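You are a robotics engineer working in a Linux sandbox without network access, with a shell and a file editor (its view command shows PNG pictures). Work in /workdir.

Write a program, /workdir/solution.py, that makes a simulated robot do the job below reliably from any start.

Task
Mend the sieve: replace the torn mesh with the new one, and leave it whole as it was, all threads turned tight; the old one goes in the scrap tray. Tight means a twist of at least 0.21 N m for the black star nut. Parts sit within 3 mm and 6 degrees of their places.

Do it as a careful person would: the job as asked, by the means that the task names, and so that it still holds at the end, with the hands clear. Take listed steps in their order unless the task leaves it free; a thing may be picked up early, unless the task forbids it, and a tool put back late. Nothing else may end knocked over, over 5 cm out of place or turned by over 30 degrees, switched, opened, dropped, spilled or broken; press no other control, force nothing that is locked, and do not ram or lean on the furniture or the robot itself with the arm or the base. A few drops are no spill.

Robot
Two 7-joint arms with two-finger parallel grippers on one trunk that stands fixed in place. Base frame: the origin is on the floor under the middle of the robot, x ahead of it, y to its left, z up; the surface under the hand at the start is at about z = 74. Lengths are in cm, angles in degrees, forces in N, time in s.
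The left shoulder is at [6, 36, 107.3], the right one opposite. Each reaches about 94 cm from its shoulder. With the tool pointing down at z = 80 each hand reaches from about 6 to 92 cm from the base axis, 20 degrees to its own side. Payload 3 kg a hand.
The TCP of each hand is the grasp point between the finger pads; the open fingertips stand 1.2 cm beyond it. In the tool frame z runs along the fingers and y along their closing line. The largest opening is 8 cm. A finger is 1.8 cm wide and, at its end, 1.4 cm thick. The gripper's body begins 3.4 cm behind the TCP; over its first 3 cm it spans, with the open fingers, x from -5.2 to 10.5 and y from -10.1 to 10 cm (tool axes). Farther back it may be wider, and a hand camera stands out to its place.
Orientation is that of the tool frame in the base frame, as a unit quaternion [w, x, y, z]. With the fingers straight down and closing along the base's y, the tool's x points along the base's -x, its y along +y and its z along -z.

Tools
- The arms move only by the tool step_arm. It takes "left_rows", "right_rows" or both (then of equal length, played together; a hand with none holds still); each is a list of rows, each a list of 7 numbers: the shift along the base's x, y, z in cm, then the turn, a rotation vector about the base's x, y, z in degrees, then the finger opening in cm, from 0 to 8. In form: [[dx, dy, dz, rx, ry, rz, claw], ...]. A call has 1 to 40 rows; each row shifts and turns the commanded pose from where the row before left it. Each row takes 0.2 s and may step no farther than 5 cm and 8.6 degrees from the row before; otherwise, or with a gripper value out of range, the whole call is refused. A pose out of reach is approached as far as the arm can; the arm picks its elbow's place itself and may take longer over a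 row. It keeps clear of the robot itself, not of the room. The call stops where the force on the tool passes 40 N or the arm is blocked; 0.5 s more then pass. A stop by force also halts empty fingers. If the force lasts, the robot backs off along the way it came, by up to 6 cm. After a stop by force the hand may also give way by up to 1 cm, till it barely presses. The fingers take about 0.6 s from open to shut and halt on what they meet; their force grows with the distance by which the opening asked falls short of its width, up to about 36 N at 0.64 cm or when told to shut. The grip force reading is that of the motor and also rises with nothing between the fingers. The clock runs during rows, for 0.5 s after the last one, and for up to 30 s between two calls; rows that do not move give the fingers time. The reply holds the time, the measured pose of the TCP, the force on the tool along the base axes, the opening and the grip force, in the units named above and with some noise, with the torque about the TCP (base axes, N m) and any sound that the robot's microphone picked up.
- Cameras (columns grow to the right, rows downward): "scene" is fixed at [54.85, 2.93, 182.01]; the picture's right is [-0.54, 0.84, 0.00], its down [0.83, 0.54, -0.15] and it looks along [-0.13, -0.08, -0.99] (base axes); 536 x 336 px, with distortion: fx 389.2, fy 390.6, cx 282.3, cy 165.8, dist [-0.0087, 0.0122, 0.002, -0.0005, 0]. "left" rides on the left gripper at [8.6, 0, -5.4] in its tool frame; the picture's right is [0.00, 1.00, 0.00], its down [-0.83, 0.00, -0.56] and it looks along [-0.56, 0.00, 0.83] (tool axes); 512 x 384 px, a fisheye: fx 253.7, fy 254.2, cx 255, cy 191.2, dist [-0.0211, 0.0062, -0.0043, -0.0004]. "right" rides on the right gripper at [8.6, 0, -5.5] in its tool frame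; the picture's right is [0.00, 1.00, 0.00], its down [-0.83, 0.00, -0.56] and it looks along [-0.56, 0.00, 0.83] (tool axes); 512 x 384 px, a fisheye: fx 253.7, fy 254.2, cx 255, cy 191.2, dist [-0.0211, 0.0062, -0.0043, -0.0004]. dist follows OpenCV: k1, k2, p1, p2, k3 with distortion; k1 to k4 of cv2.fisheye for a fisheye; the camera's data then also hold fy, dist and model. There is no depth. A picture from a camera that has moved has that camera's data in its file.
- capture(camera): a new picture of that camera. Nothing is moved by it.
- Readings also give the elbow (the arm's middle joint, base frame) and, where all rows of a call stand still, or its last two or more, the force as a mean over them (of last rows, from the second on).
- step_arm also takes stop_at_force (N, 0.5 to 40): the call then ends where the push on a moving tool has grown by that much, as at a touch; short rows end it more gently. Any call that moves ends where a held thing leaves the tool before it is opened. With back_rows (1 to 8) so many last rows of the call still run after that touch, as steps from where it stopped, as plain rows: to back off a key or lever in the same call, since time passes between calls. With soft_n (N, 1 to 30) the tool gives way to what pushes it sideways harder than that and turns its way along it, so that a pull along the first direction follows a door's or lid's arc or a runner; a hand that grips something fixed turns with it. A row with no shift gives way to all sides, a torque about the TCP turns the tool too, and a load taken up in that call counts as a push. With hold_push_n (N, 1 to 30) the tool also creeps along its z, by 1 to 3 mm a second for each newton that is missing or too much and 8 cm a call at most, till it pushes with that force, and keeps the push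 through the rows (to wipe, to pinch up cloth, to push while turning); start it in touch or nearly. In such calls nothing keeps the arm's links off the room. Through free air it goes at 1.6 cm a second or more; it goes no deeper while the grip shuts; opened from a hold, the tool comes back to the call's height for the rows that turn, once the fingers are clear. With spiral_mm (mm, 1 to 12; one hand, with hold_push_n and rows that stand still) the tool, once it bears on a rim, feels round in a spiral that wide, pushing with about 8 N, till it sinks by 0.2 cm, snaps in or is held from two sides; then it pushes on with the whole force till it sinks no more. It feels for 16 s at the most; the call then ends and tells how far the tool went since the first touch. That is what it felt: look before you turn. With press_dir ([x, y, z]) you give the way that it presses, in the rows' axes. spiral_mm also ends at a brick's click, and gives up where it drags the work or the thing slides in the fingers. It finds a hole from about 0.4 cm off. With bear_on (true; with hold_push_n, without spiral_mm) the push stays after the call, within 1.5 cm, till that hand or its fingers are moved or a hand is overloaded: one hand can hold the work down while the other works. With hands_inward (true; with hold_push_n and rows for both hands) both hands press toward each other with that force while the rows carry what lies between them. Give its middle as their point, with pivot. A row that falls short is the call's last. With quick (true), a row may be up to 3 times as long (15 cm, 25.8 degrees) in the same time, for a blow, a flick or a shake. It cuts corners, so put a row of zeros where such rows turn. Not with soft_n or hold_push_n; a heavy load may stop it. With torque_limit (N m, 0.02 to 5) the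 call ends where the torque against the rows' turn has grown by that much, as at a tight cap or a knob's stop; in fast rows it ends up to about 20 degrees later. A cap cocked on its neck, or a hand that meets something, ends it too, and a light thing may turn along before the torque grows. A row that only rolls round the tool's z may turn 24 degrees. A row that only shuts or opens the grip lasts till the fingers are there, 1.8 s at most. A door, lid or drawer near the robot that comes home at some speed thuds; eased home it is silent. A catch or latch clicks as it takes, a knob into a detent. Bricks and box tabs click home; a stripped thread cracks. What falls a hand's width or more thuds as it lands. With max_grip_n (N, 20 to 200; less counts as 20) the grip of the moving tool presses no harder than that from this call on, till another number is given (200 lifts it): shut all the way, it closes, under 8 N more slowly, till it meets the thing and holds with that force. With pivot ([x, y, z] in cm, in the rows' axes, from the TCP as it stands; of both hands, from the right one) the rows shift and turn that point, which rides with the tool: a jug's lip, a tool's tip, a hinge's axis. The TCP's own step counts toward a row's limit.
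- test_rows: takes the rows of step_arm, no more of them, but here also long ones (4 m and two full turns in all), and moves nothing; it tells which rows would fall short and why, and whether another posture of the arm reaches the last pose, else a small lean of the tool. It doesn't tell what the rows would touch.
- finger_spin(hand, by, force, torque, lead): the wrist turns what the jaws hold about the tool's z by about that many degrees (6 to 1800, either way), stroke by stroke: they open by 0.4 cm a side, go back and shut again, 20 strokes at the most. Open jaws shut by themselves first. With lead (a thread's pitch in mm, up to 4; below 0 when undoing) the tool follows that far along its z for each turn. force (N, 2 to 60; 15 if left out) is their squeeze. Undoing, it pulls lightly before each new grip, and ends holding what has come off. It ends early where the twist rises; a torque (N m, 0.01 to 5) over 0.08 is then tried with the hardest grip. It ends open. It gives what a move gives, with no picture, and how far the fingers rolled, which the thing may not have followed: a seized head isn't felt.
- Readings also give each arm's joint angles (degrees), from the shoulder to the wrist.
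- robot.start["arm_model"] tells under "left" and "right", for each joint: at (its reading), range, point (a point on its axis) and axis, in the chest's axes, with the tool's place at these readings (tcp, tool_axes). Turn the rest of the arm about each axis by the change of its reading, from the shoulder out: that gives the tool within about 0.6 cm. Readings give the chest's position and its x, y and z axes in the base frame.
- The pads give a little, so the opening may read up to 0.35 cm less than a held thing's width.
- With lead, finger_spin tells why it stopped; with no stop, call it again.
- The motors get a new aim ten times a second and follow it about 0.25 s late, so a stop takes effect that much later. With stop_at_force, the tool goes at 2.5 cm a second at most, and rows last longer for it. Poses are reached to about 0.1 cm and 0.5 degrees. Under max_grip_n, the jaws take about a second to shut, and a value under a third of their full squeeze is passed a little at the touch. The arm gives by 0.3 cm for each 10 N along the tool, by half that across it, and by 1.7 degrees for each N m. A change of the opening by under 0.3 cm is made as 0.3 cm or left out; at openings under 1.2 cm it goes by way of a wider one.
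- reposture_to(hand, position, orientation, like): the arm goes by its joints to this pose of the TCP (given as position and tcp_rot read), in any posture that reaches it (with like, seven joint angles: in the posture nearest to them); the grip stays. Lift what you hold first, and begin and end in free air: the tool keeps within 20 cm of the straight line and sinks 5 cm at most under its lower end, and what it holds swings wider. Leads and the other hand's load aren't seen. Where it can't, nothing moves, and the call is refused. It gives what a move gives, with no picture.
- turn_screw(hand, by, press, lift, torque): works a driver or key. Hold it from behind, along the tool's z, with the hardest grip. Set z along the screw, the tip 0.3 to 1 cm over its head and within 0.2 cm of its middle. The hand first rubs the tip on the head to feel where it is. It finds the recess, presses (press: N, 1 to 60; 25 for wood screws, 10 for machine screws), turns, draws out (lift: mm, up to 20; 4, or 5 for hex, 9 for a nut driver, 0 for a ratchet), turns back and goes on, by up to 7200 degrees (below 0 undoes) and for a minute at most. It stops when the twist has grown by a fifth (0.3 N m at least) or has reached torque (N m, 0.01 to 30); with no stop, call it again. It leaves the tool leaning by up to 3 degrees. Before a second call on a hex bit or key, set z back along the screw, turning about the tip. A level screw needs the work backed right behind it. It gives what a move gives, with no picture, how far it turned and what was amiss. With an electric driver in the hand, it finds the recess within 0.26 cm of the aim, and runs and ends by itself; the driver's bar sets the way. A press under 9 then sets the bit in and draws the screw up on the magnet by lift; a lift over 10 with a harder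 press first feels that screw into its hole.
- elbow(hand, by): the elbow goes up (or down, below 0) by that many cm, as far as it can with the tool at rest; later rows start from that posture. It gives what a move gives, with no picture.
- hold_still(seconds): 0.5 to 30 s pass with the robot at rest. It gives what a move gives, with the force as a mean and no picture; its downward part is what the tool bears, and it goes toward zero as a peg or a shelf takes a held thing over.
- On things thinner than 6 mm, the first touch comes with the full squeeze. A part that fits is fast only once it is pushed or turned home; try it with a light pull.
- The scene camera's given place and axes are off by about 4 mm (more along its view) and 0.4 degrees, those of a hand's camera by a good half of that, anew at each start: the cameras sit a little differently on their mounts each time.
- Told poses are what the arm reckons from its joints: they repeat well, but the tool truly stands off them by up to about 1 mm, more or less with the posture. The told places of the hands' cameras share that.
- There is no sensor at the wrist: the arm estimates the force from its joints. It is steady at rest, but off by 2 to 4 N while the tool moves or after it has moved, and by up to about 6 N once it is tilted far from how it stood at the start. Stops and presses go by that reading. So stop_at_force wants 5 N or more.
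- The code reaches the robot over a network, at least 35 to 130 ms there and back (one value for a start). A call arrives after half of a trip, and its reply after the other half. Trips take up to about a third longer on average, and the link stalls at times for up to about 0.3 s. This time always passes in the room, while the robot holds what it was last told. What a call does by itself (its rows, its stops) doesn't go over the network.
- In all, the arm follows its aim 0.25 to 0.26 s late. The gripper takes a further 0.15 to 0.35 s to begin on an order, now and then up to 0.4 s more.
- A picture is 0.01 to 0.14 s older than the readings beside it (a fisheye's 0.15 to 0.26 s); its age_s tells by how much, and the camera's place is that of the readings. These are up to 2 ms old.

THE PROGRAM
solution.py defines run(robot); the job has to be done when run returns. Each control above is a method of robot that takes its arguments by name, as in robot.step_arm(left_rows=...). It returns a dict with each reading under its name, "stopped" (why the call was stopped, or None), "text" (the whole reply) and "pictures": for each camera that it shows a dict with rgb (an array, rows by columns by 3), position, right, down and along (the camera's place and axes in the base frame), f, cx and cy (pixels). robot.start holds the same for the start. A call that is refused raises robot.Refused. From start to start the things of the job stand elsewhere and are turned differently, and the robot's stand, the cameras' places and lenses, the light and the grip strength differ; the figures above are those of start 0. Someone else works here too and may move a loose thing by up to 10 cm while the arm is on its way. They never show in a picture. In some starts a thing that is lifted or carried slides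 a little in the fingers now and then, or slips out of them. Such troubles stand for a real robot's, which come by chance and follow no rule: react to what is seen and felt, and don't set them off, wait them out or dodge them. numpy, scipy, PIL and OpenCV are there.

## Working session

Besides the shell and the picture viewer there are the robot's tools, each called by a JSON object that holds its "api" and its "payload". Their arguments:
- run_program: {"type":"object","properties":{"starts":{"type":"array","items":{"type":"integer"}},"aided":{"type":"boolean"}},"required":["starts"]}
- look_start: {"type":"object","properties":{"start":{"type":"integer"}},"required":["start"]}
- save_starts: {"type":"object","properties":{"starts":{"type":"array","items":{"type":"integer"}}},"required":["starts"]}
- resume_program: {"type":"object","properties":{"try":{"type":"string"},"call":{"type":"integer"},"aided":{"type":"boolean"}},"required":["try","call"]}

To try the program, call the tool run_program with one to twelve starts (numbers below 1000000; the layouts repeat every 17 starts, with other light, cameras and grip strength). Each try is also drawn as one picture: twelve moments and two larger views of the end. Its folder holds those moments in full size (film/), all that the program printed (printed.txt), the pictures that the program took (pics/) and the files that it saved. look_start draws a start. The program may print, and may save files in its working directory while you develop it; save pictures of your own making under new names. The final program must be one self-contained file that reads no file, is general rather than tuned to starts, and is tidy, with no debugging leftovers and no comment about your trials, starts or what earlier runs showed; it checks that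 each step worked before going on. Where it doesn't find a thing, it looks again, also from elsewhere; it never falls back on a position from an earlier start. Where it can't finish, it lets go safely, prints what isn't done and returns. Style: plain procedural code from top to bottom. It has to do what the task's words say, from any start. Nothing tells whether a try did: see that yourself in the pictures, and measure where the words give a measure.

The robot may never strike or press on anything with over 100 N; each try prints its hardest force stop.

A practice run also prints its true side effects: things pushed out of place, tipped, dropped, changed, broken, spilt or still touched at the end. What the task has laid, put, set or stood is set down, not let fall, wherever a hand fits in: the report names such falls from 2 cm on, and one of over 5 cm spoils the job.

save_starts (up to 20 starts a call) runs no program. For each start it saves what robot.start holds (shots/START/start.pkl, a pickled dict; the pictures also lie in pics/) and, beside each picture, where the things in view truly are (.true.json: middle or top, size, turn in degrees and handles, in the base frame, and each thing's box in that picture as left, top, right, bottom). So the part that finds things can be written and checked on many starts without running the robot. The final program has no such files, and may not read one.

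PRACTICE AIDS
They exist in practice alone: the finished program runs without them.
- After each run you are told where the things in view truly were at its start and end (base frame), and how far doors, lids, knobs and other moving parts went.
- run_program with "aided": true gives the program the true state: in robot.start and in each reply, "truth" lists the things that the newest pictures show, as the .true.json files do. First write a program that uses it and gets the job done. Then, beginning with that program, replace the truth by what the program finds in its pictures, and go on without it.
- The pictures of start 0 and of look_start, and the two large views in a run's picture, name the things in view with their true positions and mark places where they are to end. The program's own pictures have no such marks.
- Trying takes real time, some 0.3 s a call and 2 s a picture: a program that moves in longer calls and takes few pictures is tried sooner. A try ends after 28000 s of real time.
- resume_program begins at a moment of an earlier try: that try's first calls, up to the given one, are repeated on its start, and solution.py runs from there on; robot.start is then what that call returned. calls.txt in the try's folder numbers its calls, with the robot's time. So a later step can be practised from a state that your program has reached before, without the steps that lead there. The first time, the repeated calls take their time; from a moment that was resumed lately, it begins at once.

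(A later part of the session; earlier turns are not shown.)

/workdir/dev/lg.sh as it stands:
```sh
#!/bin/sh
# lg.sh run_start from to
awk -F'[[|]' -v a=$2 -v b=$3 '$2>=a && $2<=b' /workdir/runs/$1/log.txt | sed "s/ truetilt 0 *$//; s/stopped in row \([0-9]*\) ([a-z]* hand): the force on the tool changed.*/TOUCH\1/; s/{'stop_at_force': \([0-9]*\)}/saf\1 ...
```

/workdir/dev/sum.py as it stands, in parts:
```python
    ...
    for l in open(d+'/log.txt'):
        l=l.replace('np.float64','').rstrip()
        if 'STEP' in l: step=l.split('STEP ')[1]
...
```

View /workdir/view/a.png

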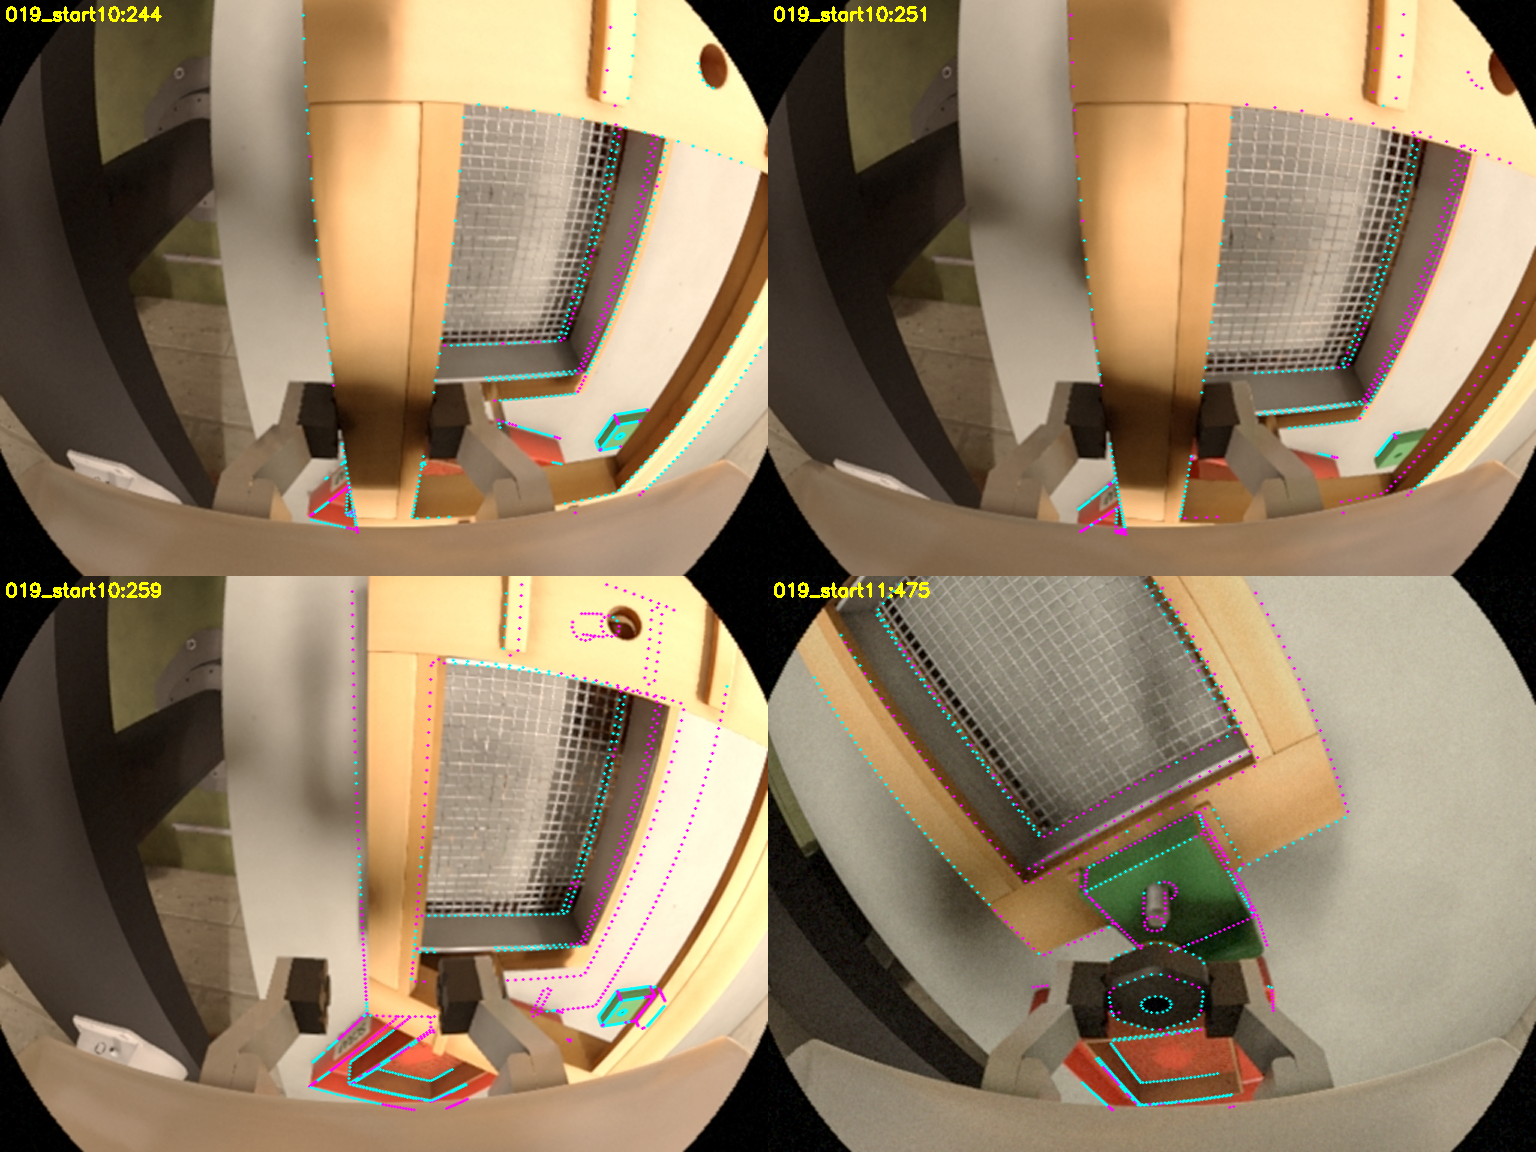

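```bash
cd /workdir && dev/lg.sh 019_start3 470 556 140 | sed 's/np.float64//g' | awk '!/see base/ || NR%9==0'; grep -h "see .* nut" runs/019_start6/log.txt | sed 's/np.float64//g; s/  */ /g' | cut -c1-120 | sed -n '30,75p'
```

```text
[470|716s] see second nut [0.76] (45.91 7.98 74.05 y-124.9 t0.3) err [0.01 0.08 0.05] y1.1
[471|718s] step l n5 [45.9 7.96 75.62] aim (45.94 7.96 75.59 y23.2 t0.2) F[0.9 -0.2 0.7] w4.03 j3 4.7 saf7 
[472|719s] step l n1 [45.9 7.96 75.62] aim (45.94 7.96 75.59 y23.2 t0.2) F[0.9 -0.1 0.7] w2.78 j3 4.7 
[473|721s] step l n7 [45.83 7.95 85.5] aim (45.94 7.96 85.45 y23.2 t0.2) F[-0.4 -0.9 -1.1] w2.78 j3 8.6 
[474|723s] step l n7 [64.97 6.07 86.61] aim (64.97 5.97 86.58 y20.4 t0.7) F[-0.3 -0.9 0.6] w2.78 j3 5.9 
[475|724s] step l n1 [64.95 6.03 86.63] aim (64.97 5.97 86.58 y20.4 t0.7) F[-0.1 -0.9 0.0] w2.78 j3 5.9 
[476|724s] load second nut [0.71 0.71] (0.00 0.04 -1.58 y-149.4 t0.7) err [0.05 0.1 0.06] y-0.7
[477|726s] step l n1 [64.85 5.96 85.55] aim (64.94 5.93 85.43 y20.4 t1.0) F[0.3 0.0 -0.1] w2.78 j3 5.3 
[478|726s] load second nut [0.71 0.72] (0.03 0.04 -1.59 y-148.2 t0.8) err [0.04 0.05 0.03] y0.5 truetilt 1
[479|727s] step l n1 [64.88 6.0 84.96] aim (64.97 5.95 84.98 y20.4 t0.9) F[-0.7 -0.3 -0.3] w2.77 j3 5.5 
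[480|728s] step l n2 [64.91 5.95 84.02] aim (64.92 5.95 84.00 y20.4 t0.8) F[-0.7 -0.7 -0.3] w2.77 j3 5.2 saf7 
[481|728s] load second nut [0.66 0.66] (0.02 0.04 -1.59 y-147.6 t0.8) err [0.02 0.13 0.06] y1.1 truetilt 1
[482|730s] step l n2 [64.89 5.93 83.68] aim (64.92 5.95 83.47 y20.4 t0.8) F[-1.5 -0.3 5.4] w2.76 j3 5.1 saf7 
[483|732s] step l n1 [64.89 5.93 83.68] aim (64.92 5.95 83.58 y20.4 t0.8) F[0.4 -1.6 1.1] w3.45 j3 5.1 
[484|733s] step l n3 [64.84 5.96 90.52] aim (64.92 5.95 90.58 y20.4 t0.8) F[0.9 -1.7 0.1] w3.45 j3 5.7 
[485|733s] see second nut [0.7] (64.90 5.99 82.08 y-127.6 t0.3) err [-0. 0.09 0.08] y-1.6
[485|733s] STEP tighten second nut
[486|737s] step l n9 [64.87 5.95 85.32] aim (64.92 5.95 85.43 y68.0 t0.0) F[-0.9 -0.9 1.7] w4.04 j3 -3.4 
[487|737s] see second nut [0.63] (64.88 6.05 82.10 y-127.0 t0.2) err [-0.02 0.15 0.1 ] y-1.0
[488|740s] step l n4 [64.89 6.01 83.64] aim (64.91 6.01 83.73 y68.0 t0.0) F[0.5 -1.1 0.4] w2.78 j3 -3.2 
[489|742s] step l n12 [64.78 5.95 83.58] aim (64.92 5.98 83.51 y148.0 t0.0) F[-4.3 0.6 4.1] w2.7 j3 45.9 
[490|748s] step l n17 [64.93 6.05 85.29] aim (64.88 5.98 85.35 y68.0 t0.0) F[0.1 -0.2 0.3] w4.0 j3 -2.4 
[491|748s] see base [0.77] (61.05 15.41 74.00 y111.8 t0.0) err [ 0.05 0.11 -0. ] y-0.2
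[491|748s] see second nut [0.7] (64.78 6.05 81.98 y-41.7 t0.1) err [-0.02 0.15 0.08] y-1.7
[492|750s] step l n4 [64.78 5.97 83.53] aim (64.77 5.98 83.61 y68.0 t0.0) F[-0.2 -0.3 -0.5] w2.83 j3 -2.3 
[493|753s] step l n12 [64.8 5.99 83.45] aim (64.84 5.95 83.39 y148.0 t0.0) F[-3.7 -0.5 4.2] w2.83 j3 46.6 
[494|759s] step l n17 [64.84 5.99 85.16] aim (64.84 5.95 85.24 y67.9 t0.0) F[1.2 -1.8 0.3] w4.03 j3 -1.6 
[495|759s] see second nut [0.64] (64.80 6.07 81.90 y42.1 t0.1) err [ 0. 0.07 -0. ] y1.1
[496|761s] step l n4 [64.78 6.1 83.44] aim (64.74 6.01 83.52 y68.0 t0.0) F[-0.4 -0.3 0.1] w2.9 j3 -1.5 
[497|764s] step l n12 [64.67 6.13 83.36] aim (64.79 5.96 83.30 y148.0 t0.0) F[0.9 0.7 0.7] w2.9 j3 47.1 
[498|770s] step l n17 [64.82 6.13 85.0] aim (64.77 6.03 85.15 y68.0 t0.0) F[0.1 -0.9 -1.8] w4.0 j3 -1.3 
[499|770s] see second nut [0.65] (64.82 6.12 81.79 y120.5 t0.1) err [ 0.02 0.12 -0.01] y-0.5
[500|772s] step l n4 [64.82 6.08 83.39] aim (64.80 6.05 83.45 y68.1 t0.0) F[1.8 -1.5 1.6] w2.89 j3 -1.2 
[501|775s] step l n12 [64.74 6.01 83.29] aim (64.85 5.98 83.35 y148.1 t0.0) F[-1.7 0.5 2.6] w2.87 j3 47.3 
[502|780s] step l n17 [64.81 5.95 84.94] aim (64.84 5.98 85.05 y68.0 t0.0) F[0.0 -0.7 -0.6] w3.96 j3 -0.9 
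[503|780s] see second nut [0.62] (64.74 6.10 81.69 y-160.2 t0.0) err [ 0.04 0.11 -0.01] y-0.2
[504|783s] step l n4 [64.7 6.03 83.25] aim (64.76 6.07 83.34 y68.0 t0.0) F[2.1 -1.9 0.3] w2.7 j3 -0.9 
[505|786s] step l n12 [64.81 5.98 83.13] aim (64.85 6.00 83.24 y148.0 t0.0) F[0.1 2.2 0.8] w2.7 j3 48.3 
[506|791s] step l n17 [64.9 5.94 84.86] aim (64.85 6.00 84.95 y68.0 t0.0) F[0.6 -0.9 -0.4] w4.0 j3 0.5 
[507|791s] see second nut [0.54] (64.85 6.09 81.57 y-83.7 t0.0) err [-0.05 0.09 -0.03] y1.3
[508|794s] step l n4 [64.84 6.03 83.14] aim (64.83 6.12 83.25 y68.1 t0.0) F[1.7 -0.5 1.1] w2.83 j3 0.5 
[509|797s] step l n12 [64.77 6.07 83.04] aim (64.86 6.07 83.14 y148.1 t0.0) F[-1.8 -1.7 2.2] w2.83 j3 49.3 
[510|801s] step l n17 [64.79 6.01 84.74] aim (64.86 6.07 84.82 y68.0 t0.0) F[2.0 -1.4 0.2] w4.03 j3 1.4 
[511|801s] see second nut [0.66] (64.83 6.16 81.48 y-4.9 t0.0) err [ 0.03 0.16 -0.02] y-0.9
[512|804s] step l n4 [64.78 6.15 83.01] aim (64.89 6.14 83.13 y68.1 t0.0) F[-0.2 0.2 -0.5] w2.92 j3 1.4 
[513|807s] step l n12 [64.85 6.11 82.92] aim (64.92 6.04 83.01 y148.1 t0.0) F[-2.6 3.6 3.7] w2.92 j3 50.4 
[514|812s] step l n17 [64.8 5.95 84.58] aim (64.92 6.04 84.74 y68.0 t0.0) F[1.9 -1.5 -0.3] w4.02 j3 3.5 
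[515|812s] see second nut [0.69] (64.97 6.13 81.39 y75.0 t0.0) err [ 0.07 0.13 -0.01] y-1.0
[516|814s] step l n4 [64.93 6.11 82.89] aim (65.02 6.20 83.03 y68.1 t0.0) F[-0.1 -2.0 0.3] w2.89 j3 3.5 
[517|816s] step l n3 [64.96 6.1 82.87] aim (64.98 6.12 82.97 y18.1 t0.0) F[1.7 0.5 0.4] w2.89 j3 12.5 
[518|818s] step l n8 [64.92 6.1 84.68] aim (64.98 6.12 84.72 y68.1 t0.0) F[2.1 -1.4 -0.6] w3.99 j3 3.0 
[519|818s] see second nut [0.68] (64.86 6.18 81.39 y25.8 t0.0) err [-0.04 0.08 0.09] y-0.2
[520|821s] step l n4 [64.87 6.24 82.84] aim (64.96 6.23 82.99 y68.1 t0.0) F[0.1 -0.1 1.2] w2.83 j3 4.4 
[521|824s] step l n6 [64.97 6.21 84.71] aim (64.96 6.23 84.74 y68.2 t0.0) F[0.1 -0.7 -1.2] w4.04 j3 4.4 
[522|824s] see second nut [0.64] (64.79 6.20 81.38 y24.8 t0.1) err [-0.01 0.1 0.08] y-1.2
[523|826s] step l n4 [64.74 6.23 82.86] aim (64.79 6.22 82.94 y68.1 t0.0) F[-1.3 1.0 1.4] w2.83 j3 4.0 
[524|829s] step l n6 [64.67 6.12 84.71] aim (64.79 6.22 84.73 y53.1 t0.0) F[1.6 0.4 -0.4] w4.04 j3 6.9 
[525|829s] see second nut [0.59] (64.72 6.25 81.35 y26.1 t0.1) err [0.02 0.15 0.05] y0.1
[526|832s] step l n4 [64.82 6.29 82.89] aim (64.78 6.28 82.93 y53.1 t0.0) F[2.2 -0.4 -0.3] w2.91 j3 6.5 
[527|834s] step l n6 [64.8 6.19 84.67] aim (64.78 6.28 84.70 y38.2 t0.0) F[1.7 -0.5 -0.7] w4.0 j3 9.3 
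[528|834s] search left base [0.49 0.42 0.35 0.34] 0.49 (60.98 15.60 74.02 y111.9 t0.1)
[528|834s] see second nut [0.58] (64.72 6.24 81.39 y24.3 t0.2) err [0.02 0.14 0.09] y-1.7
[529|838s] step l n4 [64.86 6.17 83.71] aim (64.70 6.26 82.95 y38.1 t0.0) F[-1.1 1.1 14.5] w2.68 j3 9.2 
[530|838s] step l n1 [64.86 6.17 83.71] aim (64.76 6.26 83.31 y38.1 t0.0) F[-3.6 2.6 20.1] w2.68 j3 9.1 
[531|838s] search left base [0.48 0.32 0.37 0.32] 0.48 (61.06 15.45 74.01 y111.9 t0.2)
[532|841s] step l n1 [64.87 6.16 83.69] aim (64.76 6.26 83.54 y32.1 t0.0) F[-5.1 1.8 23.0] w2.68 j3 10.0 
[533|841s] search left base [0.49 0.33 0.36 0.36] 0.49 (61.05 15.52 74.01 y111.9 t0.2)
[534|843s] step l n1 [64.88 6.14 83.67] aim (64.77 6.26 83.57 y26.1 t0.0) F[-5.5 4.1 21.5] w2.68 j3 11.3 
[536|845s] step l n1 [64.89 6.13 83.66] aim (64.78 6.24 83.52 y20.1 t0.0) F[-4.2 3.6 20.8] w2.67 j3 12.2 
[538|846s] step l n1 [64.88 6.11 83.65] aim (64.79 6.23 83.50 y14.1 t0.0) F[-2.9 2.5 23.0] w2.67 j3 13.3 
[540|848s] step l n1 [64.89 6.1 83.65] aim (64.79 6.21 83.53 y8.1 t0.0) F[-1.6 0.1 23.1] w2.67 j3 14.3 
[542|849s] step l n1 [64.89 6.09 83.63] aim (64.79 6.20 83.53 y2.1 t0.0) F[-2.5 2.0 23.0] w2.67 j3 15.5 
[544|851s] step l n1 [64.89 6.08 83.62] aim (64.79 6.19 83.51 y-3.9 t0.0) F[-1.5 1.5 22.6] w2.68 j3 16.7 
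[546|852s] step l n1 [64.89 6.06 83.61] aim (64.79 6.18 83.49 y-9.9 t0.0) F[-1.8 0.9 24.2] w2.67 j3 17.7 
[548|854s] step l n1 [64.89 6.06 83.58] aim (64.79 6.16 83.50 y-15.9 t0.0) F[-5.4 0.9 22.3] w2.67 j3 20.1 
[549|854s] see base [0.83] (61.07 15.49 74.00 y112.0 t0.0) err [ 0.07 0.09 -0. ] y0.0
[550|855s] step l n1 [64.89 6.04 83.55] aim (64.79 6.16 83.47 y-21.9 t0.0) F[-3.7 3.1 24.3] w2.67 j3 21.0 
[552|856s] step l n1 [64.89 6.03 83.54] aim (64.79 6.14 83.46 y-27.9 t0.0) F[-5.0 2.5 24.8] w2.67 j3 22.1 
[554|858s] step l n1 [64.88 6.02 83.54] aim (64.79 6.13 83.47 y-33.9 t0.0) F[-3.6 -0.3 24.6] w2.67 j3 23.3 
[556|859s] step l n1 [64.88 6.01 83.53] aim (64.79 6.12 83.47 y-39.9 t0.0) F[-5.0 -0.6 24.3] w2.67 j3 24.3 
[359|594s] see first nut [0.75] (51.19 25.26 81.70 y19.2 t0.1) err [-0.01 0.06 -0. ] y-0.8 truetilt 0 
[363|605s] see first nut [0.75] (51.17 25.40 81.61 y94.8 t0.1) err [-0.03 0. 0.01] y-0.2 truetilt 0 
[367|615s] see first nut [0.72] (51.22 25.32 81.53 y176.8 t0.0) err [0.02 0.02 0.03] y-1.2 truetilt 0 
[371|626s] see first nut [0.78] (51.22 25.25 81.43 y-101.1 t0.0) err [0.02 0.05 0.03] y-0.1 truetilt 0 
[375|632s] see first nut [0.75] (51.04 25.24 81.41 y-151.4 t0.1) err [0.04 0.04 0.11] y-0.4 truetilt 0 
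[378|638s] see first nut [0.75] (50.95 25.23 81.42 y-151.4 t0.1) err [-0.05 0.04 0.12] y-0.4 truetilt 0 
[381|643s] see first nut [0.76] (50.92 25.24 81.41 y-151.6 t0.3) err [0.02 0.05 0.11] y-0.6 truetilt 0 
[384|648s] see first nut [0.79] (50.87 25.26 81.41 y-151.2 t0.3) err [-0.03 0.06 0.11] y-0.2 truetilt 0 
[475|730s] see first nut [0.83] (50.39 25.29 81.32 y-48.4 t0.1) err [-0.01 -0.01 0.02] y-0.4 truetilt 0 
[478|736s] see first nut [0.82] (50.25 25.29 81.35 y-48.6 t0.1) err [-0.05 -0.01 0.05] y-0.6 truetilt 0 
[492|754s] see second nut [0.78] (36.99 -1.04 74.12 y-156.1 t0.3) err [-0.01 0.06 0.12] y2.9 truetilt 0 
[494|756s] see second nut [0.74] (36.97 -1.01 74.09 y-158.2 t0.3) err [-0.03 0.09 0.09] y0.8 truetilt 0 
[511|779s] see second nut [0.67] (59.59 7.55 82.15 y-150.4 t0.3) err [0.09 0.05 0.15] y0.6 truetilt 0 
[513|782s] see second nut [0.81] (59.59 7.53 82.12 y-151.0 t0.3) err [0.09 0.04 0.12] y-0.0 truetilt 0 
[517|792s] see second nut [0.79] (59.56 7.54 82.02 y9.2 t0.1) err [0.06 0.04 0.02] y1.2 truetilt 0 
[521|801s] see second nut [0.78] (59.52 7.44 81.95 y167.9 t0.1) err [-0.08 -0.06 0.05] y-0.1 truetilt 0 
[525|810s] see second nut [0.72] (59.61 7.55 81.91 y-31.6 t0.1) err [0.12 0.05 0.11] y0.4 truetilt 0 
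[529|820s] see second nut [0.76] (59.62 7.53 81.83 y125.6 t0.1) err [0.12 0.03 0.03] y0.6 truetilt 0 
[533|829s] see second nut [0.71] (59.61 7.61 81.76 y-74.7 t0.1) err [0.11 0.11 0.06] y0.3 truetilt 0 
[537|838s] see second nut [0.61] (59.73 7.63 81.69 y82.1 t0.1) err [0.03 0.03 0.09] y0.1 truetilt 0 
[541|847s] see second nut [0.7] (59.72 7.54 81.60 y-117.1 t0.1) err [ 0.12 0.14 -0. ] y0.9 truetilt 0 
[545|856s] see second nut [0.63] (59.66 7.54 81.54 y42.2 t0.0) err [0.06 0.04 0.04] y0.2 truetilt 0 
[549|865s] see second nut [0.7] (59.56 7.53 81.44 y-157.7 t0.0) err [0.06 0.03 0.04] y-0.7 truetilt 0 
[553|875s] see second nut [0.74] (59.60 7.57 81.37 y2.7 t0.0) err [0.1 0.07 0.07] y0.7 truetilt 0 
[557|882s] see second nut [0.74] (59.54 7.56 81.40 y-7.8 t0.1) err [0.04 0.06 0.1 ] y-0.8 truetilt 0 
[560|887s] see second nut [0.7] (59.50 7.55 81.39 y-5.8 t0.1) err [0.1 0.05 0.09] y1.2 truetilt 0 
[563|893s] see second nut [0.73] (59.54 7.58 81.38 y-5.6 t0.1) err [0.14 0.08 0.08] y1.4 truetilt 0 
[630|950s] see second nut [0.74] (59.60 7.51 81.33 y168.4 t0.1) err [0. 0.01 0.03] y-1.6 truetilt 0 
[633|955s] see second nut [0.75] (59.52 7.57 81.35 y170.2 t0.2) err [0.02 0.07 0.05] y0.2 truetilt 0 
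[701|1023s] see second nut [0.74] (62.35 8.34 81.33 y23.4 t0.0) err [0.05 0.04 0.03] y-1.6 truetilt 0 
[703|1025s] see second nut [0.74] (62.35 8.37 81.32 y24.7 t0.0) err [0.05 0.07 0.02] y-0.3 truetilt 0 
[706|1030s] see second nut [0.77] (62.30 8.35 81.31 y25.1 t0.1) err [0. 0.05 0.01] y0.1 truetilt 0 
[709|1035s] see second nut [0.67] (62.29 8.35 81.35 y24.7 t0.1) err [-0.01 0.05 0.05] y-0.3 truetilt 0 
[712|1040s] see second nut [0.65] (62.24 8.36 81.35 y23.4 t0.2) err [0.04 0.06 0.05] y-1.6 truetilt 0 
[759|1085s] see second nut [0.72] (62.33 8.75 81.33 y-101.3 t0.1) err [0.03 0.05 0.03] y-0.3 truetilt 0 
[762|1090s] see second nut [0.73] (62.28 8.78 81.33 y-101.9 t0.1) err [0.08 0.08 0.03] y-0.9 truetilt 0 
[773|1102s] see first nut [0.75] (60.40 28.99 81.27 y-76.7 t0.1) err [ 0.1 0.09 -0.03] y-2.7 truetilt 0 
[776|1108s] see second nut [0.72] (62.20 8.90 81.36 y-108.2 t0.2) err [-0. 0.1 0.06] y-1.2 truetilt 0 
```

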